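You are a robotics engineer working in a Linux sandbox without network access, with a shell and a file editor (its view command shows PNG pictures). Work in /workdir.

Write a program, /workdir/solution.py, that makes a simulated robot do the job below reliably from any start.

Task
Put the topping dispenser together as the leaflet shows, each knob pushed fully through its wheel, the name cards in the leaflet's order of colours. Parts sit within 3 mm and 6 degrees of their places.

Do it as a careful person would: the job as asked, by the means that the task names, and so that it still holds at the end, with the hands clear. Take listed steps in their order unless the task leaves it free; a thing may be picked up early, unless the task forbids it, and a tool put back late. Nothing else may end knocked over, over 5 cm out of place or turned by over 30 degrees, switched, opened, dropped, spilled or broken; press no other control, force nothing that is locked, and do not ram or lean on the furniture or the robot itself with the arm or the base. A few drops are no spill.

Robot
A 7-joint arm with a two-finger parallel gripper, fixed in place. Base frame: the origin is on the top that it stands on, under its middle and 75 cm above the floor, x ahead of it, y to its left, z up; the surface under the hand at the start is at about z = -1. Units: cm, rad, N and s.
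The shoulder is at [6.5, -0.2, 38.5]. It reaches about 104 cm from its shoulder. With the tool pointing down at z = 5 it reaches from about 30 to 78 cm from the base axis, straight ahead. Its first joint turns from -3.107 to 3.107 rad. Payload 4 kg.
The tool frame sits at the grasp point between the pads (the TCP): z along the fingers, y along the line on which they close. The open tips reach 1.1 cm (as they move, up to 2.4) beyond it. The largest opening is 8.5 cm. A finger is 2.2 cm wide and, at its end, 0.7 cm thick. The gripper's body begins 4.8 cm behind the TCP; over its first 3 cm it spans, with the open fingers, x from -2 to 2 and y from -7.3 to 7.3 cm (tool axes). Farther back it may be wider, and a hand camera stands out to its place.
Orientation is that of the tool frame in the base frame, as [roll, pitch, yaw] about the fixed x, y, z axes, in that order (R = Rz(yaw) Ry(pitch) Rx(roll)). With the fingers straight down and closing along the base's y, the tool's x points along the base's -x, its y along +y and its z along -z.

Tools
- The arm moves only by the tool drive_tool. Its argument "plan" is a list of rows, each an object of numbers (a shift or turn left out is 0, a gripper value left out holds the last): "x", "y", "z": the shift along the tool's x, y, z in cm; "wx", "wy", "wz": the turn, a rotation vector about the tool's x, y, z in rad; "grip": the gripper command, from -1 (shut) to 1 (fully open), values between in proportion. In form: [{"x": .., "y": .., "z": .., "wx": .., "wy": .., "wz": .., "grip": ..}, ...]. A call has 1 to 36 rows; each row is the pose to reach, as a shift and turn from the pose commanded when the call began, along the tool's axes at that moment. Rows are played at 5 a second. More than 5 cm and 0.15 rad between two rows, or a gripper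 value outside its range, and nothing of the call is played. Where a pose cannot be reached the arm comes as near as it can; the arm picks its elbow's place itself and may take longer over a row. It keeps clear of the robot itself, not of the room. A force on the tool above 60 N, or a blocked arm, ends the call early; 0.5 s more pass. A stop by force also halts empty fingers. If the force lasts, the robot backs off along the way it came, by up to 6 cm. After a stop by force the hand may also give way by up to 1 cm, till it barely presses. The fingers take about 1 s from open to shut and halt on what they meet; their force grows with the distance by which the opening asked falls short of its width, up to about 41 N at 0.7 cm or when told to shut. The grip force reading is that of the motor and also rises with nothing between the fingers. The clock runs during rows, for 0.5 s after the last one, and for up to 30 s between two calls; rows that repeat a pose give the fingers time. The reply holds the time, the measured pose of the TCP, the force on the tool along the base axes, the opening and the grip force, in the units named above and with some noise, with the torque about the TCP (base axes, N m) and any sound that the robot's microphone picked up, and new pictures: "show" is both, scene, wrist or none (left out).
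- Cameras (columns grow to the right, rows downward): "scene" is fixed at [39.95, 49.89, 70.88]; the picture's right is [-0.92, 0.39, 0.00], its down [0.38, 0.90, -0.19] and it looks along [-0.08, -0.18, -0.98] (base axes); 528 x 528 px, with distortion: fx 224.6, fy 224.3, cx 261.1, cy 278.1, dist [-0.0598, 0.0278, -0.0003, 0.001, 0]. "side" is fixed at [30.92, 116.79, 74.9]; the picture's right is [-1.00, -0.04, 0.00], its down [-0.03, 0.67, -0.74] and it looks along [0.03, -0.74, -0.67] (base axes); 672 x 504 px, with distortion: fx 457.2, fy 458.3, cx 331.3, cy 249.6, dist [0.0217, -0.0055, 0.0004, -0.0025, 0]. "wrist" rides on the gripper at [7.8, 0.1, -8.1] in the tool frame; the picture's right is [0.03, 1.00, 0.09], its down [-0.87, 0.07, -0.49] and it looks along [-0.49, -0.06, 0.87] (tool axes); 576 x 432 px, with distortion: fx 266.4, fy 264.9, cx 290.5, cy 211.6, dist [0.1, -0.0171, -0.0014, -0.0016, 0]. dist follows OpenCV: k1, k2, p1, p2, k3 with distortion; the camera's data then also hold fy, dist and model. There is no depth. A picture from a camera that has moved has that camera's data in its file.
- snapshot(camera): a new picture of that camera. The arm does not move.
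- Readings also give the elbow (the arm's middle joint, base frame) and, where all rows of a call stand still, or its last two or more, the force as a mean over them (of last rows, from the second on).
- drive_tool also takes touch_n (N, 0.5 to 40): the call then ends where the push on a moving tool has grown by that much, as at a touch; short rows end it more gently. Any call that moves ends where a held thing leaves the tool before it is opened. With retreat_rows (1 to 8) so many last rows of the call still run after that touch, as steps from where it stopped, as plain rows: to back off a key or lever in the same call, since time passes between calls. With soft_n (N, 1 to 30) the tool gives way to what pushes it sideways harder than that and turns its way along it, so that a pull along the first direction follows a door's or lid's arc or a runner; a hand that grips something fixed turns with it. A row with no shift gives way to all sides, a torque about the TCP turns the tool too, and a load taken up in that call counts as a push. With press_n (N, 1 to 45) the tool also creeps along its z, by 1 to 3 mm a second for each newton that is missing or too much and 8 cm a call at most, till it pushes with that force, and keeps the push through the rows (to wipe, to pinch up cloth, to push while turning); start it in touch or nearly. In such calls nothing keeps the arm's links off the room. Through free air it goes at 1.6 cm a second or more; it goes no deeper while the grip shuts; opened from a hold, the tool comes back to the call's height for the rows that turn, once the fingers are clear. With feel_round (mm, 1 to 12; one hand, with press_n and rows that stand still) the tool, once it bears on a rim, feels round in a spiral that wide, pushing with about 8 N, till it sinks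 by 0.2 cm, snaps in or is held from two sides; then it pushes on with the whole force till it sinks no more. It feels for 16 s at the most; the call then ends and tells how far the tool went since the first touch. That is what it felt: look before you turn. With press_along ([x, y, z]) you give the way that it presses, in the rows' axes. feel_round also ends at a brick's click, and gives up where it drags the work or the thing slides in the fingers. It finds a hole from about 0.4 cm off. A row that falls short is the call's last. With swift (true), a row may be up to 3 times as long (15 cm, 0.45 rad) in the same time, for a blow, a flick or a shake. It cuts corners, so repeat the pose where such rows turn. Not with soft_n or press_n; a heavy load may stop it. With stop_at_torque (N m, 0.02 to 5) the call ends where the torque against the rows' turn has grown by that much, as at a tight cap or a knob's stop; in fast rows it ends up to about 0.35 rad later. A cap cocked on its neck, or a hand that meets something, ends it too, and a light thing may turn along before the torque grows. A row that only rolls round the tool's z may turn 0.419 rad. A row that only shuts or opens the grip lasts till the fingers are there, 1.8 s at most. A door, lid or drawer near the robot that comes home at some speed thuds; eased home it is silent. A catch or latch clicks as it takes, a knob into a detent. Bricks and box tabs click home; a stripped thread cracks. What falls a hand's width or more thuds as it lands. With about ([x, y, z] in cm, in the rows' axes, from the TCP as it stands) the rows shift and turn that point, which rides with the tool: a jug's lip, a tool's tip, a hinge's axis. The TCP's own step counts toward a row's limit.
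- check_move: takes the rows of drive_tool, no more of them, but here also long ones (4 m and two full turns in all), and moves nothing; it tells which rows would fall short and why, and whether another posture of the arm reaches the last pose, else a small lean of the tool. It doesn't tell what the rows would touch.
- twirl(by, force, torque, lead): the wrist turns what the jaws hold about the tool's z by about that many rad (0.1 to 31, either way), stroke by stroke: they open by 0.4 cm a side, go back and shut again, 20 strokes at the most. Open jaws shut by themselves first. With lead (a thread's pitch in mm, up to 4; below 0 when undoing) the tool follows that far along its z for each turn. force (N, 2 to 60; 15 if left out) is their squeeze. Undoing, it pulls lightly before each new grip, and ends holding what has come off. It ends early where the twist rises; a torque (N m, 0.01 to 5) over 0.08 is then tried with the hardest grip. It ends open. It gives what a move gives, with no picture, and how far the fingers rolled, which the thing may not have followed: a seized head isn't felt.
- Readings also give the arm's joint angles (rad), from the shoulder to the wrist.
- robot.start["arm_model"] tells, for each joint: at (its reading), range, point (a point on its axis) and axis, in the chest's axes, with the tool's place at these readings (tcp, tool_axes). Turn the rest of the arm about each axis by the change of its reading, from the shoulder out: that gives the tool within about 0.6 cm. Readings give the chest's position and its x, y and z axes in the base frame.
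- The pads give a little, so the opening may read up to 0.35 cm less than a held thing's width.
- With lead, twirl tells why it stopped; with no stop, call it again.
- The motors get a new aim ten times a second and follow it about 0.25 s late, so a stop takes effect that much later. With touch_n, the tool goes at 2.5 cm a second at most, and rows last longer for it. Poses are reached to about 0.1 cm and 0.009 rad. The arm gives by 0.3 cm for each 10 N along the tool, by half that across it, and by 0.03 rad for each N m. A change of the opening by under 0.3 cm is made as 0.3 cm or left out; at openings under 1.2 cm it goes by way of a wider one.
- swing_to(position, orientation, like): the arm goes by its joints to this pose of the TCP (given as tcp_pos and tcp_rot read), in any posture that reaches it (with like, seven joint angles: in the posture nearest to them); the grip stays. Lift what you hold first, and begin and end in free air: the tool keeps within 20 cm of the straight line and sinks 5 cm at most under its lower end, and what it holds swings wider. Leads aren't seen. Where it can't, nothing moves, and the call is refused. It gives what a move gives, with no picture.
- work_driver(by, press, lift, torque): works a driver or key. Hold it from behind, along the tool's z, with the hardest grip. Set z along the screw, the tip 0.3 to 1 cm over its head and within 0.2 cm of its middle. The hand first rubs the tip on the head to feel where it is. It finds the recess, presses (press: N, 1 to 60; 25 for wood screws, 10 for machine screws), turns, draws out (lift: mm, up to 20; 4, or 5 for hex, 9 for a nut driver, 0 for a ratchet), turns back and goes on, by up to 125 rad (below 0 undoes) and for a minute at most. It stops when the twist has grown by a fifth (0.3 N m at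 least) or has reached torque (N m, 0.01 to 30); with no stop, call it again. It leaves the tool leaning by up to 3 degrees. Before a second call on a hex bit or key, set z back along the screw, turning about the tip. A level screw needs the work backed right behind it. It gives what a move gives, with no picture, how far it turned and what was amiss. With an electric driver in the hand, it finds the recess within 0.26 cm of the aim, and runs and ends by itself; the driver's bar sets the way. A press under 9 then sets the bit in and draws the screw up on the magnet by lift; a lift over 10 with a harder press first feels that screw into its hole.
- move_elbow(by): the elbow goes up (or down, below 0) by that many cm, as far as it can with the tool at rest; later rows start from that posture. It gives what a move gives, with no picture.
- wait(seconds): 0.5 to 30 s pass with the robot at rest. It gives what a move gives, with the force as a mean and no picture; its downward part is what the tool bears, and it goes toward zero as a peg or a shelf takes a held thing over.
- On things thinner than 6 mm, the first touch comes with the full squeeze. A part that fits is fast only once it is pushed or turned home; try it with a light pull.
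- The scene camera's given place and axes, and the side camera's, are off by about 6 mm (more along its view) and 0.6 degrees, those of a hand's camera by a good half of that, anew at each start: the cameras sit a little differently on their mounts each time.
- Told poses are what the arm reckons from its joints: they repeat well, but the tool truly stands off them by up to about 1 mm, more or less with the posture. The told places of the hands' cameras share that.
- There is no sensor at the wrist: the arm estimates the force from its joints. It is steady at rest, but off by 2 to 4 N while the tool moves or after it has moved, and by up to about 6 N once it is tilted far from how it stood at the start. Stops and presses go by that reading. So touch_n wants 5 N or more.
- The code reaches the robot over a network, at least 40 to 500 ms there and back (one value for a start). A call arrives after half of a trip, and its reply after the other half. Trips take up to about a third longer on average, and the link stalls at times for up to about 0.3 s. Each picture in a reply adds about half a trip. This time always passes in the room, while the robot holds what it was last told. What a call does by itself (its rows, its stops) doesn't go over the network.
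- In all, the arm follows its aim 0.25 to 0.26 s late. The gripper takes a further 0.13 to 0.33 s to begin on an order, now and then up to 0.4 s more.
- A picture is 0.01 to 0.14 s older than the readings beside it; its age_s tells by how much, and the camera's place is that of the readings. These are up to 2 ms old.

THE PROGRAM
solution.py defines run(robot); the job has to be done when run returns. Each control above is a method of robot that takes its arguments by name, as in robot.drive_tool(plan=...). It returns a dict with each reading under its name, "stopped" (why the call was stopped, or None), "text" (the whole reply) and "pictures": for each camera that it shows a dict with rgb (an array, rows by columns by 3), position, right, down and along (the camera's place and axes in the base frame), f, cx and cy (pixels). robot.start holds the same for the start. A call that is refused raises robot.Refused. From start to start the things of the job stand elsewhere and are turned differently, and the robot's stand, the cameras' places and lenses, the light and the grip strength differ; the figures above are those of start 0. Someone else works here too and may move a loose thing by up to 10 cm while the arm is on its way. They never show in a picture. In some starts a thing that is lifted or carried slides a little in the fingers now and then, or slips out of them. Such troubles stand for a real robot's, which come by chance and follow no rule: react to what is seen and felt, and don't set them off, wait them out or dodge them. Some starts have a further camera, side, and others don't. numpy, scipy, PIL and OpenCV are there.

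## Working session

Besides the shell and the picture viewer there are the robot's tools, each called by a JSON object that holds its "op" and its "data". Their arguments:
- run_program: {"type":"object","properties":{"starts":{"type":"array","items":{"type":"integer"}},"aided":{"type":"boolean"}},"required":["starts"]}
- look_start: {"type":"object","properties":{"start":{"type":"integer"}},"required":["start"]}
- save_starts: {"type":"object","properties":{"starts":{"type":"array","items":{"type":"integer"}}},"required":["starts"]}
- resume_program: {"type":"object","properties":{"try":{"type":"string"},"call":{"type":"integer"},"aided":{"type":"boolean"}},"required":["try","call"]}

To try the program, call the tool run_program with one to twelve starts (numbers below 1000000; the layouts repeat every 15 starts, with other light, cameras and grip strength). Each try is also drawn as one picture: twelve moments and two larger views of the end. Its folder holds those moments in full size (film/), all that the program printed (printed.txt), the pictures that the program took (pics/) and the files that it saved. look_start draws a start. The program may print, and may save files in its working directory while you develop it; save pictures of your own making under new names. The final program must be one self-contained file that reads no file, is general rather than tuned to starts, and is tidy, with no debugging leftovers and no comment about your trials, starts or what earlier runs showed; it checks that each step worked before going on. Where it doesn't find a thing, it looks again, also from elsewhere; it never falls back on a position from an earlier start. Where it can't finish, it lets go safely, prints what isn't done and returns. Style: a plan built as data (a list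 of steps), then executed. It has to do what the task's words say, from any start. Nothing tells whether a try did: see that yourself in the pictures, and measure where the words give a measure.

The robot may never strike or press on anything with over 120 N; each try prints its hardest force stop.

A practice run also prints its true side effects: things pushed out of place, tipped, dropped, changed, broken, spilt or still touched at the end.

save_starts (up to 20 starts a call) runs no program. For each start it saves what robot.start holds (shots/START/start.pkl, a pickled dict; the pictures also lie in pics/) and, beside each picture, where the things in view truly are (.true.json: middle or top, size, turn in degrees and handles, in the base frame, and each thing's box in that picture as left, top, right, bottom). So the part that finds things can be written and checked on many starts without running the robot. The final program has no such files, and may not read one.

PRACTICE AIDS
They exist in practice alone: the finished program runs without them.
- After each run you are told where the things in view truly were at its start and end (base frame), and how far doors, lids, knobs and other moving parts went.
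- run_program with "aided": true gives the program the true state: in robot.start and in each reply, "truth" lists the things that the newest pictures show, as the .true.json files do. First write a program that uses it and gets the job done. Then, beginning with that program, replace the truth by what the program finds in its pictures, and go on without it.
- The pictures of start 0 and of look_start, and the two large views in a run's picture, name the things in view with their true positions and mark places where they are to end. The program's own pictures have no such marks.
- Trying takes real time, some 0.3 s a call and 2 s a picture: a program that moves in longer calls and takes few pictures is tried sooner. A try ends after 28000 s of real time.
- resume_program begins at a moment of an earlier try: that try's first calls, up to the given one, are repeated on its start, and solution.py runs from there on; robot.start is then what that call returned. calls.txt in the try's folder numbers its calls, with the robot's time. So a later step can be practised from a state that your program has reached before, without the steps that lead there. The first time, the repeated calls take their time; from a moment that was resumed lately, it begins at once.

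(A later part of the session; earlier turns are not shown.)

{"op": "run_program", "data": {"starts": [51,84,85,86,87,88,89,90,91,92]}}

```text
start 51: the program ran to its end; ended at 2506 s after 1037 calls; force stops 0; side effects: none; picture: runs/054_start51/film.png
truly, at the start (base frame, cm): topping dispenser stand middle [38.2, 5.9, 4.2], turned 72.0 degrees; crumb catcher middle [50.8, -8.2, 0.7], turned 54.0 degrees; granola name card middle [62.2, 36.3, 2.0], turned -115.0 degrees; wheel chute middle [49.8, 27.9, 3.2], turned 45.0 degrees; portion wheel middle [72.3, 12.4, 1.9], turned 99.0 degrees; dispenser knob middle [62.8, 21.0, 2.1], turned 40.0 degrees; topping hopper middle [36.1, -42.0, 5.6], turned 37.0 degrees; hopper lid middle [41.6, -29.1, 1.5], turned 60.0 degrees; raisins name card middle [55.9, 22.5, 2.0], turned -115.0 degrees; wheel chute middle [53.4, 36.3, 3.2], turned 54.0 degrees; portion wheel middle [77.8, 17.3, 1.9], turned 50.0 degrees; dispenser knob middle [65.7, 25.8, 2.1], turned 75.0 degrees; topping hopper middle [21.5, -36.5, 5.6], turned 55.0 degrees; hopper lid middle [27.4, -23.4, 1.5], turned 69.0 degrees; almonds name card middle [59.0, 29.4, 2.0], turned -115.0 degrees; wheel chute middle [58.6, 44.1, 3.2], turned 31.0 degrees
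truly, at the end (base frame, cm): topping dispenser stand middle [37.7, 6.1, 4.2], turned 71.0 degrees; crumb catcher middle [38.8, 5.6, 1.3], turned 71.0 degrees; granola name card middle [39.1, -5.5, 8.2], turned 71.0 degrees; wheel chute middle [36.4, 6.5, 10.2], turned 72.0 degrees; portion wheel middle [33.2, -3.4, 12.0], turned 73.0 degrees; dispenser knob middle [41.3, 15.9, 12.0], turned 72.0 degrees; topping hopper middle [36.5, 6.6, 18.6], turned 72.0 degrees; hopper lid middle [36.6, 6.6, 25.2], turned 72.0 degrees; raisins name card middle [42.6, 4.5, 8.2], turned -109.0 degrees; wheel chute middle [33.1, -3.4, 10.2], turned 71.0 degrees; portion wheel middle [36.4, 6.6, 12.0], turned 72.0 degrees; dispenser knob middle [34.7, -3.9, 11.9], turned 73.0 degrees; topping hopper middle [40.0, 16.5, 18.6], turned 71.0 degrees; hopper lid middle [40.1, 16.5, 25.2], turned 71.0 degrees; almonds name card middle [46.0, 14.4, 8.2], turned 71.0 degrees; wheel chute middle [39.9, 16.5, 10.2], turned 71.0 degrees
[773] hopper (left): the stand isn't where it was
[817] hopper (left): the stand isn't where it was

start 84: the program ran to its end; ended at 1976 s after 812 calls; force stops 0; side effects: none; picture: runs/054_start84/film.png
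truly, at the start (base frame, cm): topping dispenser stand middle [24.9, 18.4, 3.8], turned 79.0 degrees; crumb catcher middle [45.4, 23.7, 0.3], turned 95.0 degrees; granola name card middle [22.5, 61.5, 1.6], turned 113.0 degrees; wheel chute middle [46.1, 43.3, 2.8], turned 97.0 degrees; portion wheel middle [20.1, 45.9, 1.5], turned 107.0 degrees; dispenser knob middle [34.2, 48.8, 1.7], turned 80.0 degrees; topping hopper middle [56.3, -14.8, 5.2], turned 97.0 degrees; hopper lid middle [51.3, 3.0, 1.1], turned 101.0 degrees; raisins name card middle [25.5, 54.5, 1.6], turned -66.0 degrees; wheel chute middle [9.9, 43.5, 2.8], turned 119.0 degrees; portion wheel middle [43.0, 55.3, 1.5], turned 85.0 degrees; dispenser knob middle [32.3, 57.0, 1.7], turned 111.0 degrees; topping hopper middle [42.1, -18.6, 5.2], turned 85.0 degrees; hopper lid middle [39.6, -0.5, 1.1], turned 121.0 degrees; almonds name card middle [28.5, 47.5, 1.6], turned 113.0 degrees; wheel chute middle [44.2, 64.3, 2.8], turned 68.0 degrees
truly, at the end (base frame, cm): topping dispenser stand middle [24.7, 18.4, 3.8], turned 79.0 degrees; crumb catcher middle [25.9, 18.3, 0.9], turned 79.0 degrees; granola name card middle [27.8, 7.2, 7.8], turned -101.0 degrees; wheel chute middle [23.4, 18.7, 9.8], turned 78.0 degrees; portion wheel middle [25.3, 29.0, 11.6], turned 83.0 degrees; dispenser knob middle [22.8, 8.2, 11.5], turned 80.0 degrees; topping hopper middle [23.4, 18.6, 18.2], turned 79.0 degrees; hopper lid middle [23.4, 18.6, 24.8], turned 79.0 degrees; raisins name card middle [29.8, 17.5, 7.8], turned 79.0 degrees; wheel chute middle [21.4, 8.4, 9.8], turned 79.0 degrees; portion wheel middle [23.4, 18.7, 11.7], turned 79.0 degrees; dispenser knob middle [24.9, 18.4, 11.6],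 turned 79.0 degrees; topping hopper middle [25.4, 28.9, 18.2], turned 79.0 degrees; hopper lid middle [25.4, 28.8, 24.8], turned 79.0 degrees; almonds name card middle [31.7, 27.7, 7.8], turned 79.0 degrees; wheel chute middle [25.4, 28.9, 9.8], turned 79.0 degrees

start 85: the program ran to its end; ended at 1742 s after 771 calls; force stops 0; side effects: none; picture: runs/054_start85/film.png
truly, at the start (base frame, cm): topping dispenser stand middle [37.4, -6.7, 3.7], turned 56.0 degrees; crumb catcher middle [44.4, -25.1, 0.2], turned 39.0 degrees; granola name card middle [70.4, 9.6, 1.5], turned -150.0 degrees; wheel chute middle [64.5, -15.1, 2.7], turned 31.0 degrees; portion wheel middle [53.6, 9.7, 1.4], turned 13.0 degrees; dispenser knob middle [67.7, 1.1, 1.6], turned 39.0 degrees; topping hopper middle [19.7, -49.5, 5.1], turned 54.0 degrees; hopper lid middle [27.7, -40.9, 1.0], turned 31.0 degrees; raisins name card middle [77.0, 13.4, 1.5], turned -150.0 degrees; wheel chute middle [57.3, 19.1, 2.7], turned 48.0 degrees; portion wheel middle [74.0, -13.0, 1.4], turned 30.0 degrees; dispenser knob middle [73.8, 3.8, 1.6], turned 30.0 degrees; topping hopper middle [10.0, -40.4, 5.1], turned 24.0 degrees; hopper lid middle [18.6, -31.5, 1.0], turned 49.0 degrees; almonds name card middle [63.8, 5.8, 1.5], turned -150.0 degrees; wheel chute middle [72.9, 22.9, 2.7], turned 33.0 degrees
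truly, at the end (base frame, cm): topping dispenser stand middle [37.3, -6.6, 3.7], turned 56.0 degrees; crumb catcher middle [38.2, -7.4, 0.8], turned 56.0 degrees; granola name card middle [35.6, -18.2, 7.7], turned 56.0 degrees; wheel chute middle [36.2, -5.9, 9.7], turned 55.0 degrees; portion wheel middle [36.2, -5.8, 11.5], turned 56.0 degrees; dispenser knob middle [31.5, -15.5, 11.5], turned 56.0 degrees; topping hopper middle [42.3, 2.7, 18.1], turned 56.0 degrees; hopper lid middle [36.3, -5.8, 24.7], turned 55.0 degrees; raisins name card middle [41.5, -9.5, 7.7], turned 55.0 degrees; wheel chute middle [30.3, -14.6, 9.7], turned 56.0 degrees; portion wheel middle [30.3, -14.7, 11.6], turned 55.0 degrees; dispenser knob middle [37.5, -6.7, 11.4], turned -125.0 degrees; topping hopper middle [36.3, -5.9, 18.1], turned 55.0 degrees; hopper lid middle [42.4, 2.7, 24.7], turned 56.0 degrees; almonds name card middle [47.4, -0.9, 7.7], turned -124.0 degrees; wheel chute middle [42.2, 2.7, 9.7], turned 56.0 degrees
[306] knob (middle): it slipped out of the fingers
[624] lid (left): it slipped out of the fingers

start 86: the program ran to its end; ended at 1691 s after 759 calls; force stops 0; side effects: none; picture: runs/054_start86/film.png
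truly, at the start (base frame, cm): topping dispenser stand middle [29.0, -21.9, 3.5], turned 27.0 degrees; crumb catcher middle [37.2, -36.0, 0.0], turned 25.0 degrees; granola name card middle [62.2, -1.6, 1.3], turned -143.0 degrees; wheel chute middle [43.3, 2.0, 2.5], turned 35.0 degrees; portion wheel middle [78.5, -15.8, 1.2], turned 34.0 degrees; dispenser knob middle [54.0, -14.9, 1.4], turned -12.0 degrees; topping hopper middle [6.2, -56.2, 4.9], turned 22.0 degrees; hopper lid middle [16.1, -49.6, 0.8], turned 38.0 degrees; raisins name card middle [50.0, -10.7, 1.3], turned -143.0 degrees; wheel chute middle [53.8, 0.8, 2.5], turned 6.0 degrees; portion wheel middle [63.1, -22.3, 1.2], turned 45.0 degrees; dispenser knob middle [60.1, -11.4, 1.4], turned -31.0 degrees; topping hopper middle [-0.1, -43.8, 4.9], turned 21.0 degrees; hopper lid middle [10.9, -39.1, 0.8], turned 27.0 degrees; almonds name card middle [56.1, -6.1, 1.3], turned -143.0 degrees; wheel chute middle [69.9, -19.7, 2.5], turned 24.0 degrees
truly, at the end (base frame, cm): topping dispenser stand middle [28.9, -21.8, 3.5], turned 27.0 degrees; crumb catcher middle [29.5, -22.8, 0.6], turned 27.0 degrees; granola name card middle [22.0, -31.1, 7.5], turned -153.0 degrees; wheel chute middle [28.4, -20.6, 9.5], turned 27.0 degrees; portion wheel middle [37.7, -15.7, 11.3], turned 27.0 degrees; dispenser knob middle [38.4, -17.0, 11.2], turned 28.0 degrees; topping hopper middle [37.8, -15.7, 17.9], turned 27.0 degrees; hopper lid middle [19.1, -25.2, 24.5], turned 27.0 degrees; raisins name card middle [31.3, -26.4, 7.5], turned -153.0 degrees; wheel chute middle [37.7, -15.8, 9.5], turned 27.0 degrees; portion wheel middle [19.1, -25.3, 11.3], turned 28.0 degrees; dispenser knob middle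 [29.1, -21.9, 11.2], turned 28.0 degrees; topping hopper middle [28.4, -20.5, 17.9], turned 27.0 degrees; hopper lid middle [37.7, -15.7, 24.5], turned 27.0 degrees; almonds name card middle [40.6, -21.5, 7.5], turned -153.0 degrees; wheel chute middle [19.0, -25.3, 9.5], turned 27.0 degrees
[54] crumb catcher (middle): it slipped out of the fingers

start 87: the program ran to its end; ended at 0 s after 0 calls; force stops 0; side effects: none; picture: runs/054_start87/film.png
truly, at the start (base frame, cm): topping dispenser stand middle [36.2, 3.7, 3.8], turned 40.0 degrees; crumb catcher middle [55.0, -9.5, 0.3], turned 55.0 degrees; granola name card middle [63.4, 36.0, 1.6], turned -124.0 degrees; wheel chute middle [74.6, 17.9, 2.8], turned 69.0 degrees; portion wheel middle [56.2, 40.6, 1.6], turned 50.0 degrees; dispenser knob middle [61.2, 20.5, 1.8], turned 56.0 degrees; topping hopper middle [31.1, -45.9, 5.3], turned 62.0 degrees; hopper lid middle [39.2, -33.6, 1.2], turned 49.0 degrees; raisins name card middle [59.2, 29.7, 1.6], turned 55.0 degrees; wheel chute middle [52.0, 33.2, 2.8], turned 47.0 degrees; portion wheel middle [82.0, 28.8, 1.6], turned 36.0 degrees; dispenser knob middle [64.8, 26.1, 1.8], turned 26.0 degrees; topping hopper middle [17.4, -35.4, 5.3], turned 73.0 degrees; hopper lid middle [28.7, -27.0, 1.2], turned 42.0 degrees; almonds name card middle [55.0, 23.4, 1.6], turned 56.0 degrees; wheel chute middle [69.9, 11.0, 2.8], turned 61.0 degrees
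truly, at the end (base frame, cm): topping dispenser stand middle [36.2, 3.7, 3.8], turned 40.0 degrees; crumb catcher middle [55.0, -9.5, 0.3], turned 55.0 degrees; granola name card middle [63.4, 36.0, 1.6], turned -124.0 degrees; wheel chute middle [74.6, 17.9, 2.8], turned 69.0 degrees; portion wheel middle [56.2, 40.6, 1.6], turned 50.0 degrees; dispenser knob middle [61.2, 20.5, 1.8], turned 56.0 degrees; topping hopper middle [31.1, -45.9, 5.3], turned 62.0 degrees; hopper lid middle [39.2, -33.6, 1.2], turned 49.0 degrees; raisins name card middle [59.2, 29.7, 1.6], turned 55.0 degrees; wheel chute middle [52.0, 33.2, 2.8], turned 47.0 degrees; portion wheel middle [82.0, 28.8, 1.6], turned 36.0 degrees; dispenser knob middle [64.8, 26.1, 1.8], turned 26.0 degrees; topping hopper middle [17.4, -35.4, 5.3], turned 73.0 degrees; hopper lid middle [28.7, -27.0, 1.2], turned 42.0 degrees; almonds name card middle [55.0, 23.4, 1.6], turned 56.0 degrees; wheel chute middle [69.9, 11.0, 2.8], turned 61.0 degrees
Nothing is done: there is no clear way for the hand.

start 88: the program ran to its end; ended at 1731 s after 757 calls; force stops 0; side effects: none; picture: runs/054_start88/film.png
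truly, at the start (base frame, cm): topping dispenser stand middle [32.4, -9.7, 4.1], turned 49.0 degrees; crumb catcher middle [43.3, -25.1, 0.6], turned 37.0 degrees; granola name card middle [64.5, 11.3, 1.9], turned 38.0 degrees; wheel chute middle [73.7, -4.7, 3.1], turned 38.0 degrees; portion wheel middle [61.8, 25.9, 1.9], turned 15.0 degrees; dispenser knob middle [62.6, 1.2, 1.9], turned 108.0 degrees; topping hopper middle [14.9, -50.1, 5.6], turned 48.0 degrees; hopper lid middle [23.9, -41.5, 1.5], turned 34.0 degrees; raisins name card middle [58.5, 6.5, 1.9], turned -142.0 degrees; wheel chute middle [83.5, 1.4, 3.1], turned 41.0 degrees; portion wheel middle [64.6, -9.7, 1.9], turned 13.0 degrees; dispenser knob middle [68.7, 6.0, 2.1], turned 38.0 degrees; topping hopper middle [4.3, -39.9, 5.6], turned 36.0 degrees; hopper lid middle [18.2, -30.8, 1.5], turned 30.0 degrees; almonds name card middle [70.5, 16.0, 1.9], turned 38.0 degrees; wheel chute middle [47.2, 7.8, 3.1], turned 50.0 degrees
truly, at the end (base frame, cm): topping dispenser stand middle [32.3, -9.6, 4.1], turned 49.0 degrees; crumb catcher middle [33.2, -10.4, 1.2], turned 49.0 degrees; granola name card middle [29.2, -20.9, 8.1], turned 49.0 degrees; wheel chute middle [31.3, -8.8, 10.1], turned 49.0 degrees; portion wheel middle [24.3, -16.6, 12.0], turned 50.0 degrees; dispenser knob middle [39.3, -1.6, 11.9], turned 50.0 degrees; topping hopper middle [38.2, -0.7, 18.5], turned 49.0 degrees; hopper lid middle [38.2, -0.7, 25.1], turned 49.0 degrees; raisins name card middle [36.1, -13.1, 8.1], turned -131.0 degrees; wheel chute middle [38.1, -0.7, 10.1], turned 49.0 degrees; portion wheel middle [31.3, -8.7, 11.9], turned 50.0 degrees; dispenser knob middle [25.5, -17.6, 11.9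], turned 50.0 degrees; topping hopper middle [24.4, -16.7, 18.5], turned 49.0 degrees; hopper lid middle [31.2, -8.6, 25.1], turned 49.0 degrees; almonds name card middle [43.0, -5.0, 8.1], turned -131.0 degrees; wheel chute middle [24.3, -16.7, 10.1], turned 49.0 degrees

start 89: the program ran to its end; ended at 2242 s after 867 calls; force stops 0; side effects: none; picture: runs/054_start89/film.png
truly, at the start (base frame, cm): topping dispenser stand middle [22.5, 20.6, 4.0], turned 105.0 degrees; crumb catcher middle [39.7, 18.6, 0.5], turned 100.0 degrees; granola name card middle [27.1, 50.2, 1.8], turned -82.0 degrees; wheel chute middle [11.9, 46.4, 3.0], turned 108.0 degrees; portion wheel middle [14.1, 54.2, 1.8], turned 97.0 degrees; dispenser knob middle [33.2, 50.3, 2.0], turned 111.0 degrees; topping hopper middle [48.6, -19.6, 5.5], turned 109.0 degrees; hopper lid middle [46.5, -4.9, 1.4], turned 106.0 degrees; raisins name card middle [26.1, 57.7, 1.8], turned 96.0 degrees; wheel chute middle [32.5, 39.8, 3.0], turned 45.0 degrees; portion wheel middle [8.8, 64.8, 1.8], turned 58.0 degrees; dispenser knob middle [32.7, 58.6, 2.0], turned 98.0 degrees; topping hopper middle [32.0, -18.2, 5.5], turned 105.0 degrees; hopper lid middle [33.2, -3.4, 1.4], turned 81.0 degrees; almonds name card middle [25.1, 65.2, 1.8], turned -82.0 degrees; wheel chute middle [46.3, 44.1, 3.0], turned 91.0 degrees
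truly, at the end (base frame, cm): topping dispenser stand middle [22.1, 20.5, 4.0], turned 106.0 degrees; crumb catcher middle [23.3, 20.7, 1.1], turned 106.0 degrees; granola name card middle [29.9, 11.8, 8.0], turned -74.0 degrees; wheel chute middle [20.8, 20.2, 10.0], turned 106.0 degrees; portion wheel middle [23.5, 10.2, 11.9], turned 112.0 degrees; dispenser knob middle [24.9, 10.6, 11.8], turned 107.0 degrees; topping hopper middle [20.7, 20.2, 18.4], turned 106.0 degrees; hopper lid middle [17.9, 30.1, 25.0], turned 106.0 degrees; raisins name card middle [27.0, 21.9, 8.0], turned 106.0 degrees; wheel chute middle [23.6, 10.1, 10.0], turned 106.0 degrees; portion wheel middle [20.7, 20.3, 11.8], turned 106.0 degrees; dispenser knob middle [22.1, 20.7, 11.8], turned 106.0 degrees; topping hopper middle [17.9, 30.2, 18.4], turned 106.0 degrees; hopper lid middle [20.6, 20.2, 25.0], turned 106.0 degrees; almonds name card middle [24.1, 32.1, 8.0], turned 106.0 degrees; wheel chute middle [17.9, 30.2, 10.0], turned 105.0 degrees
[626] hopper (left): it isn't where it was
[673] lid (right): it slipped out of the fingers
[715] lid (middle): it slipped out of the fingers

start 90: the program ran to its end; ended at 1953 s after 822 calls; force stops 0; side effects: none; picture: runs/054_start90/film.png
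truly, at the start (base frame, cm): topping dispenser stand middle [27.9, 28.1, 3.3], turned 101.0 degrees; crumb catcher middle [40.9, 36.1, -0.2], turned 104.0 degrees; granola name card middle [22.5, 56.2, 1.1], turned 107.0 degrees; wheel chute middle [11.3, 48.4, 2.3], turned 77.0 degrees; portion wheel middle [39.1, 63.4, 1.1], turned 90.0 degrees; dispenser knob middle [28.0, 60.0, 1.3], turned 58.0 degrees; topping hopper middle [55.9, -3.0, 4.8], turned 91.0 degrees; hopper lid middle [48.1, 14.1, 0.7], turned 123.0 degrees; raisins name card middle [20.2, 63.5, 1.1], turned -73.0 degrees; wheel chute middle [8.5, 60.3, 2.3], turned 85.0 degrees; portion wheel middle [37.9, 70.3, 1.1], turned 115.0 degrees; dispenser knob middle [25.8, 66.4, 1.3], turned 98.0 degrees; topping hopper middle [42.0, -8.4, 4.8], turned 98.0 degrees; hopper lid middle [36.8, 2.7, 0.7], turned 76.0 degrees; almonds name card middle [17.9, 70.7, 1.1], turned 107.0 degrees; wheel chute middle [9.6, 72.6, 2.3], turned 130.0 degrees
truly, at the end (base frame, cm): topping dispenser stand middle [27.8, 28.1, 3.3], turned 101.0 degrees; crumb catcher middle [29.0, 28.3, 0.4], turned 101.0 degrees; granola name card middle [34.9, 18.8, 7.3], turned 101.0 degrees; wheel chute middle [26.5, 28.0, 9.3], turned 101.0 degrees; portion wheel middle [28.4, 17.7, 11.1], turned 102.0 degrees; dispenser knob middle [28.0, 28.2, 11.1], turned 101.0 degrees; topping hopper middle [28.4, 17.7, 17.7], turned 11.0 degrees; hopper lid middle [26.5, 28.0, 24.3], turned 102.0 degrees; raisins name card middle [32.8, 29.1, 7.3], turned 101.0 degrees; wheel chute middle [28.5, 17.6, 9.3], turned 101.0 degrees; portion wheel middle [26.6, 27.9, 11.2], turned 105.0 degrees; dispenser knob middle [29.9, 18.0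, 11.1], turned 102.0 degrees; topping hopper middle [24.4, 38.3, 17.7], turned 101.0 degrees; hopper lid middle [24.4, 38.3, 24.3], turned 101.0 degrees; almonds name card middle [30.8, 39.4, 7.3], turned -79.0 degrees; wheel chute middle [24.4, 38.2, 9.3], turned 102.0 degrees
[82] crumb catcher (middle): it slipped out of the fingers
[577] hopper (middle): it slipped out of the fingers

start 91: the program ran to its end; ended at 1907 s after 704 calls; force stops 0; side effects: none; picture: runs/054_start91/film.png
truly, at the start (base frame, cm): topping dispenser stand middle [28.4, 21.9, 4.0], turned 84.0 degrees; crumb catcher middle [50.3, 18.9, 0.5], turned 85.0 degrees; granola name card middle [35.8, 53.5, 1.8], turned 81.0 degrees; wheel chute middle [24.2, 47.5, 3.0], turned 94.0 degrees; portion wheel middle [22.6, 66.7, 1.8], turned 70.0 degrees; dispenser knob middle [39.9, 44.1, 2.0], turned 102.0 degrees; topping hopper middle [52.4, -19.1, 5.5], turned 91.0 degrees; hopper lid middle [51.0, -7.4, 1.4], turned 87.0 degrees; raisins name card middle [34.5, 46.0, 1.8], turned -99.0 degrees; wheel chute middle [29.2, 55.5, 3.0], turned 62.0 degrees; portion wheel middle [53.4, 56.4, 1.8], turned 104.0 degrees; dispenser knob middle [41.3, 50.6, 2.0], turned 98.0 degrees; topping hopper middle [38.7, -15.8, 5.5], turned 95.0 degrees; hopper lid middle [39.9, -2.9, 1.4], turned 78.0 degrees; almonds name card middle [37.0, 61.0, 1.8], turned 81.0 degrees; wheel chute middle [54.7, 44.6, 3.0], turned 73.0 degrees
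truly, at the end (base frame, cm): topping dispenser stand middle [28.2, 22.0, 4.0], turned 84.0 degrees; crumb catcher middle [29.4, 21.9, 1.1], turned 84.0 degrees; granola name card middle [32.1, 11.0, 8.0], turned 84.0 degrees; wheel chute middle [26.9, 22.1, 10.0], turned 84.0 degrees; portion wheel middle [25.7, 11.8, 11.9], turned 94.0 degrees; dispenser knob middle [28.3, 22.0, 11.8], turned 84.0 degrees; topping hopper middle [28.0, 32.6, 18.4], turned 85.0 degrees; hopper lid middle [28.0, 32.5, 25.0], turned 84.0 degrees; raisins name card middle [33.2, 21.4, 8.0], turned -96.0 degrees; wheel chute middle [28.0, 32.6, 10.0], turned 84.0 degrees; portion wheel middle [26.8, 22.1, 11.8], turned 84.0 degrees; dispenser knob middle [27.3, 11.6, 11.8], turned 85.0 degrees; topping hopper middle [26.9, 22.1, 18.4], turned 84.0 degrees; hopper lid middle [26.8, 22.1, 25.0], turned 84.0 degrees; almonds name card middle [34.4, 31.9, 8.0], turned -96.0 degrees; wheel chute middle [25.8, 11.7, 10.0], turned 84.0 degrees

start 92: the program ran to its end; ended at 1695 s after 743 calls; force stops 0; side effects: none; picture: runs/054_start92/film.png
truly, at the start (base frame, cm): topping dispenser stand middle [36.2, 12.7, 4.3], turned 46.0 degrees; crumb catcher middle [56.3, 0.2, 0.8], turned 55.0 degrees; granola name card middle [66.5, 37.0, 2.1], turned -127.0 degrees; wheel chute middle [83.8, 28.5, 3.3], turned 58.0 degrees; portion wheel middle [54.6, 39.5, 2.1], turned 27.0 degrees; dispenser knob middle [64.1, 21.9, 2.2], turned 57.0 degrees; topping hopper middle [33.7, -33.9, 5.7], turned 60.0 degrees; hopper lid middle [44.6, -23.7, 1.6], turned 33.0 degrees; raisins name card middle [61.9, 30.9, 2.1], turned 53.0 degrees; wheel chute middle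 [75.3, 14.3, 3.3], turned 13.0 degrees; portion wheel middle [81.6, 22.1, 2.1], turned 58.0 degrees; dispenser knob middle [67.2, 26.0, 2.2], turned 51.0 degrees; topping hopper middle [23.5, -29.6, 5.7], turned 47.0 degrees; hopper lid middle [34.5, -16.7, 1.6], turned 55.0 degrees; almonds name card middle [57.3, 24.8, 2.1], turned 53.0 degrees; wheel chute middle [62.5, 45.6, 3.3], turned 89.0 degrees
truly, at the end (base frame, cm): topping dispenser stand middle [36.1, 12.8, 4.3], turned 47.0 degrees; crumb catcher middle [36.9, 12.0, 1.4], turned 47.0 degrees; granola name card middle [32.6, 1.7, 8.3], turned 47.0 degrees; wheel chute middle [42.3, 21.4, 10.3], turned -134.0 degrees; portion wheel middle [27.9, 6.2, 12.2], turned 57.0 degrees; dispenser knob middle [28.9, 5.2, 12.1], turned 47.0 degrees; topping hopper middle [35.0, 13.8, 18.7], turned 47.0 degrees; hopper lid middle [35.0, 13.9, 25.3], turned 47.0 degrees; raisins name card middle [39.8, 9.3, 8.3], turned -134.0 degrees; wheel chute middle [27.9, 6.2, 10.3], turned 46.0 degrees; portion wheel middle [42.3, 21.5, 12.1], turned 47.0 degrees; dispenser knob middle [36.2, 12.7, 12.1], turned 47.0 degrees; topping hopper middle [42.2, 21.5, 18.7], turned 46.0 degrees; hopper lid middle [42.2, 21.5, 25.3], turned 47.0 degrees; almonds name card middle [47.0, 17.0, 8.3], turned 47.0 degrees; wheel chute middle [35.1, 13.8, 10.3], turned 47.0 degrees
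[660] purple card (middle): it isn't where it was
```

```bash
cd /workdir; ls; cat src/h_hand.py; cat src/i_survey.py
```

```text
dev
pics
runs
shots
solution.py
src
start0
v

# ----------------------------------------------------------------------------------------------
# The hand: where it may go, and what its camera sees
# ----------------------------------------------------------------------------------------------

SIGHT = rotation(-15 * DEG * Y) @ Z  # between the fingertips and the top of the picture, in the tool frame
LEANS = [np.eye(4)] + [turn(rotation(Z * way * DEG) @ X, lean * DEG)
                       for lean in (15, 30, 45) for way in range(0, 360, 45)]
ATTITUDES = both(turns(Z, 16), [POINTING_DOWN @ lean for lean in LEANS])


def within_reach(pose):
    """The pose, drawn in or pushed out as far as the arm needs."""
    out = pose[:3, 3] - WRIST_TO_TCP * pose[:3, 2] - SHOULDER
    radius = math.hypot(*out[:2])
    least, most = (math.sqrt(max(stretch ** 2 - out[2] ** 2, 16.0 ** 2)) for stretch in (27.0, 72.0))
    return moved(pose, out * (1, 1, 0) * (clamp(radius, least, most) / radius - 1))


class Hand:
    ROOMY, SAG = 1.5, 1.4

    def __init__(self, robot, bench):
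        self.arm, self.bench, self.camera = Arm(robot), bench, Camera()
        self.mount = inverse(self.arm.pose) @ told_pose(robot.start["pictures"]["wrist"])
        self.held = None

    def gap(self, pose, room, sag=0.0):
        """The room round the hand and what it holds, if that has slid down by sag."""
        gap, held = room.hand_gap(pose, self.arm.opening), self.held
        return gap if held is None else room.gap(moved(pose, -sag * Z) @ held.pose, held.kind.hull, gap)

    def roomy(self, pose, room):
        return self.gap(pose, room, self.SAG) > self.ROOMY - 0.2

    def lowest(self, pose):
        """The height of the lowest point of the hand and what it holds."""
        corners = [hand_shape(round(self.arm.opening, 1)).corners]
        if self.held is not None:
            corners.append(apply(self.held.pose, self.held.kind.hull.corners))
        return apply(pose, np.vstack(corners))[:, 2].min()

    def open_ways(self, pose, offsets, room):
        """The poses at some offsets that a straight way leads to, the roomy ways first."""
        for need in np.unique(np.minimum(self.gap(pose, room), (self.ROOMY, 0.4)))[::-1] - 0.2:
            for end in (within_reach(moved(pose, offset)) for offset in offsets):
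                if strain(joints_for(end)) < math.inf and all(self.gap(between, room) > need
                                                              for between in steps_between(pose, end, 2)):
                    yield end

    def exits(self, pose, height, room, count):
        """Up to count roomy poses at a height that are reached upwards, backwards, or slanting.

        What has just been picked up goes away from the table's edge as it rises.
        """
        rise = height - pose[2, 3]
        if rise < 1:
            return [pose]
        ways = np.vstack([Z, 0.3 * Z - pose[:3, 2], np.c_[polygon(0.45, 8), np.ones(8)]])
        if self.held and pose is self.arm.pose and self.lowest(pose) < self.bench.table + 4:
            ways = np.vstack([Z + self.bench.inland(pose[:3, 3]) / max(rise, 10), ways])
        ends = self.open_ways(pose, ways / ways[:, 2:] * rise, room)
        return list(itertools.islice((end for end in ends if self.roomy(end, room)), count))

    def crossing(self, start, joints, goal, bow):
        """Poses on the way to a goal. The joints move evenly, but what is held goes in a line or a bow if it can."""
        arc = [pose for pose, _ in sweep(start, joints, goal)]
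        chord, shares = goal[:3, 3] - start[:3, 3], np.linspace(0, 1, len(arc) + 1)[1:, None]
        points = start[:3, 3] + shares * chord + 2 * bow * np.sqrt(shares * (1 - shares)) * unit(np.cross(Z, chord))
        line = [within_reach(frame(point, pose[:3, :3])) for point, pose in zip(points, arc)]
        postures = [joints_for(pose) for pose in line]
        smooth = max(map(strain, postures)) < math.inf and np.abs(np.diff([joints, *postures], axis=0)).max() < 1.5
        return (line if self.held and smooth and (not bow or self.bench.under(points)) else arc)[:-1] + [goal]

    def corners(self, start, goal, room):
        """The lowest clear way up, across and down between two poses: its first corner and its crossing."""
        now, least = self.arm.joints, min(self.ROOMY, self.gap(start, room), self.gap(goal, room))
        ways = itertools.product((0, 8, 13, 18, 22, 27, 32, 37, 44), (0, 5, -5, 10, -10) if self.held else (0,))
        exits = functools.cache(lambda z: [self.exits(pose, z, room, 1 + 2 * (z > 40)) for pose in (start, goal)])
        for height, bow in sorted(ways, key=lambda way: max(way[0], goal[2, 3] * bool(way[1])) + 1.1 * abs(way[1])):
            for up, down in itertools.product(*exits(height)):
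                across = self.crossing(up, now if up is start else now + wrapped(joints_for(up) - now), down, bow)
                if len(across) < 3:
                    clear = all(self.gap(pose, room) > least - 0.2 for pose in across)
                else:
                    clear = (min(map(self.lowest, across)) > self.bench.clutter_height(across) + 0.7
                             and all(self.roomy(pose, room) for pose in across))
                if clear:
                    return up, across
        return None

    def route(self, goal):
        """The next corner and the crossing of a clear way to a pose. Under an overhang it leads aside first."""
        room = self.bench.room()
        corners = self.corners(self.arm.pose, goal, room)
        if corners:
            return corners
        for aside in self.open_ways(self.arm.pose, np.c_[polygon(4.5, 8), np.zeros(8)], room):
            if self.corners(aside, goal, room):
                return aside, None
        raise Trouble("there is no clear way for the hand")

    def carry(self, way):
        """Carries what is held gently along a way. False if it was stopped.

        The arm may arrive in an odd posture. It takes the usual one again, as high up as leaves room for that.
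        """
        def room_to_swing(goal):
            need = min(self.gap(arm.pose, room), self.gap(goal, room), self.ROOMY) / 2
            return all(self.gap(pose, room) > need for pose, _ in sweep(arm.pose, arm.joints, goal)
                       if math.dist(pose[:3, 3], goal[:3, 3]) > 0.4)

        arm, room, back = self.arm, self.bench.room(), way[-1:]
        if not arm.follow(way, 3.5, rest=1) and (arm.stopped or not room_to_swing(back[0])):
            return False
        while not room_to_swing(back[0]):
            higher = self.exits(back[0], back[0][2, 3] + 8, room, 1) if len(back) < 4 else []
            if not (higher and arm.follow(higher, 3)):
                return arm.follow(back, 3)
            back = higher + back
        return arm.swing(back[0]) and arm.follow(back[1:], 3)

    def go(self, goal, before_descent=None):
        arm = self.arm
        up, across = self.route(goal)
        while up is not arm.pose and arm.follow([up]):
            up, across = self.route(goal)
        arrived = up is arm.pose and (self.carry(across) if arm.holding else arm.swing(across[-1]))
        if arrived and across[-1] is not goal:
            if before_descent:
                before_descent()
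            high = [pose for pose in steps_between(across[-1], goal, 1) if self.lowest(pose) > self.bench.table + 13]
            arrived = arm.follow(high[-1:], 3) and arm.follow([goal], 3, 1, touch_n=15)
        if not arrived:
            raise Trouble(f"the arm didn't get there ({arm.stopped or 'out of reach'})")

    def look(self):
        picture = self.arm.robot.snapshot(camera="wrist")["pictures"]["wrist"]
        riders = [Body(finger_shape(round(self.arm.opening, 1)), told_pose(picture) @ inverse(self.mount))]
        if self.held is not None:
            self.held.on = riders[0]
            riders.append(self.held)
        return View(picture, self.camera, riders)

    def look_at(self, target, distance, dislike):
        """Looks at a point from the free pose that is least disliked."""
        room, now, options = self.bench.room(), self.arm.joints, []
        for attitude in ATTITUDES:
            pose = moved(attitude, target - attitude[:3, :3] @ (self.mount[:3, 3] + distance * SIGHT))
            joints = joints_for(pose)
            if strain(joints) < math.inf:
                options.append((dislike(pose) + 0.3 * strain(joints) + 0.1 * np.abs(joints - now).max(), pose))
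        for _, pose in sorted(options, key=lambda option: option[0]):
            if self.gap(pose, room) > self.ROOMY:
                self.go(pose)
                return self.look()
        raise Trouble("the camera can't be brought into place")


def along(direction):
    """Dislikes poses by how far their line of sight is from a direction."""
    return lambda pose: np.linalg.norm(pose[:3, :3] @ SIGHT - unit(np.array(direction, float)))


def unlike(earlier, direction=(0, 0, 0)):
    """Dislikes poses by how like they are to one of some earlier ones, and by how far they look off a direction."""
    def contrast(pose, other):
        change = pose - other
        return np.linalg.norm(change[2, :3]) + 0.5 * np.linalg.norm(change[:2, 0]) + np.linalg.norm(change[:2, 2])

    return lambda pose: 3 * along(direction)(pose) - min((contrast(pose, other) for other in earlier), default=0)

# ----------------------------------------------------------------------------------------------
# Looking round for the things
# ----------------------------------------------------------------------------------------------

WORK_AREA, BEHIND_STAND = ((-52, 60), (-42, 24)), ((-30, 66), (-6, 44))  # in the stand's frame
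STAND_SLIPS = [shift(k * PITCH / 7) for k in range(-9, 10)]  # its long edges and like bays suit a shifted stand, too
ON_TABLE, ON_TRAY = [TRAY, CATCHER, LID, CHUTE, WHEEL, HOPPER], [*CARDS.values(), KNOB]


def fallen(kind):
    """How a thing may lie that has been dropped or moved."""
    return dict(rests=kind.rests, slacks=[(0.05, 0), (0.4, 25 / kind.shape.radius)])


class Survey:
    def __init__(self, hand):
        self.hand, self.bench, self.views = hand, hand.bench, []
        self.doubts = []  # leads that a close look didn't bear out

    def take_stock(self, veer):
        """Finds everything afresh. The first views are veered by some degrees."""
        bench = self.bench
        bench.parts, bench.headroom, self.hand.camera, self.views = bench.of(ROBOT), 29.0, Camera(), []
        self.find_stand(veer)
        self.overlook(WORK_AREA, 33, 42, -Z)
        bench.settle(bench.stand, bench.best_views(self.views, bench.stand.middle, 17, 4), 0.8, STAND_SLIPS)
        self.calibrate()
        behind = squares(bench.stand.pose, *BEHIND_STAND, 14)
        if not self.insist(lambda: self.search([LEAFLET], lambda _: behind), BEHIND_STAND, 50):
            raise Trouble("the leaflet wasn't found")
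        bench.headroom = 13.0
        self.circle_stand()
        self.calibrate()
        self.insist(lambda: self.search(ON_TABLE, self.anywhere))
        bench.headroom = 0.0
        for tray in bench.of(TRAY):
            for direction in ((0, 0.6, -1), (0, -0.4, -1)):
                self.glance(tray.middle, 26, along(tray.pose[:3, :3] @ direction))
        for kind in ON_TRAY:
            for region in self.on_tray(kind):
                bench.search(kind, self.views, region, kind.count, 0.66)
        self.map_table()
        self.look_everywhere()

    def map_table(self):
        """Finds where the table is bare, but for the things of the job: there it shows even and in its tint."""
        bench = self.bench
        points = bench.tiles(*(np.array(WORK_AREA) + (-8, 8)), 2)
        seen, bare = np.zeros((2, len(points)))
        for view in self.views:
            sight, pixels = points - view.pose[:3, 3], view.project(points)
            open_to_view = view.shows(pixels) & (unit(sight)[:, 2] < -0.6)
            for offset in np.c_[polygon(1.2, 4), np.zeros(4)]:
                open_to_view &= view.expect(points + offset, bench.parts + view.riders)[1] == NOTHING
            seen += open_to_view
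            bare += open_to_view & (sample(view.table_mask, pixels[None])[0] > 0)
        own = np.min([part.kind.hull.distance(apply(inverse(part.place), points)) for part in bench.parts
                      if part.kind not in (ROBOT, LEAFLET)], 0) < 3
        free = own | (bare > 0.45 * seen)
        bench.spots, bench.foreign = points[free], points[~free]

    def look_again(self, spot):
        """Looks round a spot, and searches for whatever is missing or no longer where it was."""
        def near(kind):
            slide = 14 if kind.shape.radius > 10 else 6
            return self.perches(kind, spot, 20) + [squares(frame(spot), 12, 12, slide, **fallen(kind))]

        bench, spot = self.bench, np.array([*spot[:2], self.bench.table])
        self.views, self.doubts = [], []
        bench.headroom = 13.0
        for direction in ((0, 0, -1), (0.5, 0.3, -1), (-0.5, 0.3, -1), (0, -0.5, -1)):
            self.glance(spot, 34, along(bench.stand.pose[:3, :3] @ direction))
        for part in [part for part in bench.parts if part.kind in ON_TABLE + ON_TRAY and part.on is None]:
            others = [other for other in bench.parts if other is not part and other.kind is not TRAY]
            views = [view for view in self.views if view.share_seen(part.corners, others) > 0.9]
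            if len(views) > 1 and bench.settle(part, views, 0.02) < bench.SURE:
                bench.parts.remove(part)
        self.check_stand()
        self.track_down(near)
        bench.headroom = 0.0

    def look_everywhere(self):
        """Searches the whole table for what is missing. In the end a doubtful find is better than none."""
        self.bench.headroom = 13.0
        self.insist(lambda: self.track_down(lambda kind: self.perches(kind) + [self.anywhere(kind, **fallen(kind))]))
        for merit, part in ranked(self.doubts):
            if merit > 0.55 and self.bench.missing(part.kind) and not self.bench.overlaps(part):
                self.accept(part)
        self.bench.headroom = 0.0

    def check_stand(self):
        """Follows the stand, with all that is on it, if it has been moved."""
        bench, stand, before, everything = self.bench, self.bench.stand, self.bench.stand.pose, self.bench.parts
        views = [view for view in self.views if view.share_seen(stand.corners) > 0.6]
        if len(views) > 1 and bench.settle(stand, views, 0.01) < bench.SURE:
            bench.parts = [part for part in everything if stand not in (part, part.on)]
            found = bench.search(STAND, views, squares(before, 0, 0, 14, slacks=[(0.01, 0)]))
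            stand.pose, bench.parts = found[0].pose if found else before, everything

    def glance(self, target, distance, dislike):
        with contextlib.suppress(Trouble):
            self.views.append(self.hand.look_at(target, distance, dislike))

    def overlook(self, area, spacing, distance, direction):
        for spot in self.bench.tiles(*area, spacing):
            self.glance(spot, distance, along(self.bench.stand.pose[:3, :3] @ direction))

    def circle_stand(self):
        poses = []
        for bay in (0, 1, 1, 0, -1, -1):
            self.glance(apply(self.bench.stand.pose, (bay * 7, -2, 7)), 24, unlike(poses))
            poses.append(self.hand.arm.pose)

    def find_stand(self, veer):
        """Sweeps high over the table till the stand shows."""
        bench, side = self.bench, math.copysign(1, self.hand.arm.pose[1, 3])
        region = squares(shift(34), 14, 42, 14, slacks=[(0.8, 0)])
        for bearing in (25, 60, -25, 0, -60, 90, -90):
            facing = frame(SHOULDER * (1, 1, 0)) @ turn(Z, side * (bearing + veer) * DEG)
            self.hand.go(facing @ shift(46, 0, 40) @ turn(Z, side * 90 * DEG) @ turn(Y, -15 * DEG) @ POINTING_DOWN)
            self.views.append(self.hand.look())
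            for stand in bench.search(STAND, self.views[-1:], region):
                self.glance(stand.middle, 42, along(-Z))
                if bench.settle(stand, self.views[-1:], 0.8, both(STAND_SLIPS, turns(Z, 2))) > 0.6:
                    bench.stand = stand
                    return bench.level()
                bench.parts.remove(stand)
        raise Trouble("the stand wasn't found")

    def calibrate(self):
        """Finds the camera's error of mounting and the table's height from all views of the stand."""
        bench = self.bench
        beliefs = [Belief(bench.stand, 1.5, (0.02, 0.02, 3)), Belief(self.hand.camera, (0.3, 0.3, 0.6), 0.4)]
        for reaches in ((16, 12, 8, 5), (8, 4, 2.5, 2)):
            agreement = fit([(view, bench.stand) for view in self.views], beliefs, bench.parts, reaches)
        if agreement < bench.SURE:
            raise Trouble("the stand can't be made out")
        bench.level()

    def anywhere(self, kind, **how):
        return squares(self.bench.stand.pose, *WORK_AREA, 14 if kind.shape.radius > 10 else 7, **how)

    def on_tray(self, kind):
        y, z, slide = (-7, 2.25, 4.5) if kind is KNOB else (0, 0.45, 0.8)
        return [Region(apply(tray.pose, [(x, y, 0) for x in (-7.6, 0, 7.6)]), slide, [shift(z=z)], [tray])
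                for tray in self.bench.of(TRAY) if kind in ON_TRAY]

    def perches(self, kind, spot=SHOULDER, within=math.inf):
        """The regions near a spot where a thing may lie above the table: on the tray and on the stand."""
        stand, rests = self.bench.stand, [moved(rest, STAND_TOP * Z) for rest in kind.rests[:3]]
        top = Region(apply(stand.pose, np.outer(BAYS, PITCH * X)), 6, rests + [frame(CHUTE.seat)] * (kind is CHUTE),
                     [stand], fallen(kind)["slacks"])
        return [region for region in self.on_tray(kind) + [top] * (kind in STACK)
                if cdist([spot[:2]], region.spots[:, :2]).min() < within]

    def insist(self, search, area=WORK_AREA, distance=36):
        """Takes more views from elsewhere till a search succeeds. False if it doesn't."""
        for direction in ((0.3, 0.4, -1), (-0.3, -0.3, -1)):
            dazzled = np.mean([view.glare.mean() for view in self.views] or 0) > 0.06
            if dazzled and area is WORK_AREA and self.bench.missing(CATCHER):
                self.look_from_afar(CATCHER)
            if search():
                return True
            self.overlook(area, 25, distance, direction)
        return search()

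    def look_from_afar(self, kind):
        """Searches the scene camera's picture for a white thing, which is lost in the glare of the hand's."""
        bench, view = self.bench, View(self.hand.arm.robot.snapshot(camera="scene")["pictures"]["scene"], Camera())
        belief, known = Belief(view.camera, (0.6, 0.6, 1.2), 0.6), bench.without(bench.of(ROBOT)).parts
        for reaches in ((10, 8, 5, 4), (4, 2.5, 2)):
            fit([(view, part) for part in known], [belief], bench.parts, reaches)
        bench.search(kind, [view], self.anywhere(kind), least=0.55)

    def search(self, kinds, where):
        """Searches the views for things that lie as they usually do. True if none is missing then."""
        for kind in kinds:
            self.bench.search(kind, self.views, where(kind), self.bench.missing(kind))
        return not any(map(self.bench.missing, kinds))

    def track_down(self, where):
        """Follows up the likeliest places of the missing things. True if none is missing then."""
        bench = self.bench
        for kind in filter(bench.missing, ON_TABLE + ON_TRAY):
            enough = len(self.doubts) + 3
            for merit, part in bench.leads(kind, self.views, where(kind)):
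                if not bench.missing(kind) or merit < 0.4 or len(self.doubts) == enough:
                    break
                if not bench.overlaps(part) and all(math.dist(part.middle, doubt.middle) > 3
                                                    for _, doubt in self.doubts if doubt.kind is kind):
                    self.follow_up(merit, part)
        return not any(map(bench.missing, ON_TABLE + ON_TRAY))

    def follow_up(self, merit, part):
        """Takes a lead as found, after a close look from three sides unless it is beyond doubt."""
        kind, known = part.kind, len(self.views)
        if merit < 0.85:
            for direction in np.c_[polygon(0.6, 3), -np.ones(3)]:
                self.glance(part.middle, 28, along(direction))
            views = self.views[known:] + self.bench.best_views(self.views[:known], part.middle, 3, 2)
            regions = self.perches(kind, part.middle, 7) + [Region(part.middle[None], 4, **fallen(kind))]
            merit, part = (views and self.bench.leads(kind, views, regions, [part]) or [(0, part)])[0]
        if merit > 0.62 and not self.bench.overlaps(part):
            self.accept(part)
        else:
            self.doubts.append((merit, part))

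    def accept(self, part):
        """Takes note of a part that was found. A card that lies flat is turned so that its light name is up."""
        def lightness(pose):
            face = 0.2 * np.sign(pose[2, 1]) * Y
            return sum(sample(view.rgb, view.project(apply(pose, CARD_NAME + face))).mean() for view in views)

        self.bench.parts.append(part)
        if part.kind in CARDS.values():
            views = self.bench.best_views(self.views, part.middle, 3, 3)
            part.pose = max(part.pose, part.pose @ shift(z=3.4) @ turn(Y, math.pi),
                            key=lightness if abs(part.pose[2, 2]) < 0.94 else lambda pose: pose[2, 2])

    def read_colours(self):
        """The cards' colours in the leaflet's picture from above, from left to right."""
        def colour_at(x, y, half_width):
            grid = np.meshgrid(np.linspace(-half_width, half_width, 25) + x, np.linspace(-0.15, 0.15, 5) + y)
            patch = np.stack([*grid, np.zeros((5, 25))], -1)
            return np.median(sample(view.rgb, view.project(apply(leaflet.pose @ LEAFLET_PAGE, patch))).mean(0), 0) + 1

        leaflet, = self.bench.of(LEAFLET)
        for aside, ahead, distance in ((0, 0.6, 22), (0.3, 0.4, 19), (-0.3, 0.9, 25), (0, 0.2, 30)):
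            self.glance(apply(leaflet.pose @ LEAFLET_PAGE, LEAFLET_STRIPS[1]), distance,
                        along(leaflet.pose[:3, :3] @ (aside, ahead, -1)))
            view = self.views[-1]
            self.bench.settle(leaflet, [view] + self.bench.best_views(self.views[:-1], leaflet.middle, 15, 2))
            grey = np.median([colour_at(x, y, 0.6) for x, y, _ in np.array(LEAFLET_STRIPS[:2]) + 2.8 * X], 0)
            hues = [hue(np.log(colour_at(x, y, 1.2) / grey)) for x, y, _ in LEAFLET_STRIPS]
            for order in itertools.permutations(CARD_COLOURS):
                if all(seen @ unit(hue(np.log(CARD_COLOURS[name]))) > max(0.75 * np.linalg.norm(seen), 0.04)
                       for seen, name in zip(hues, order)):
                    return order
        raise Trouble("the leaflet's order of colours can't be read")
```

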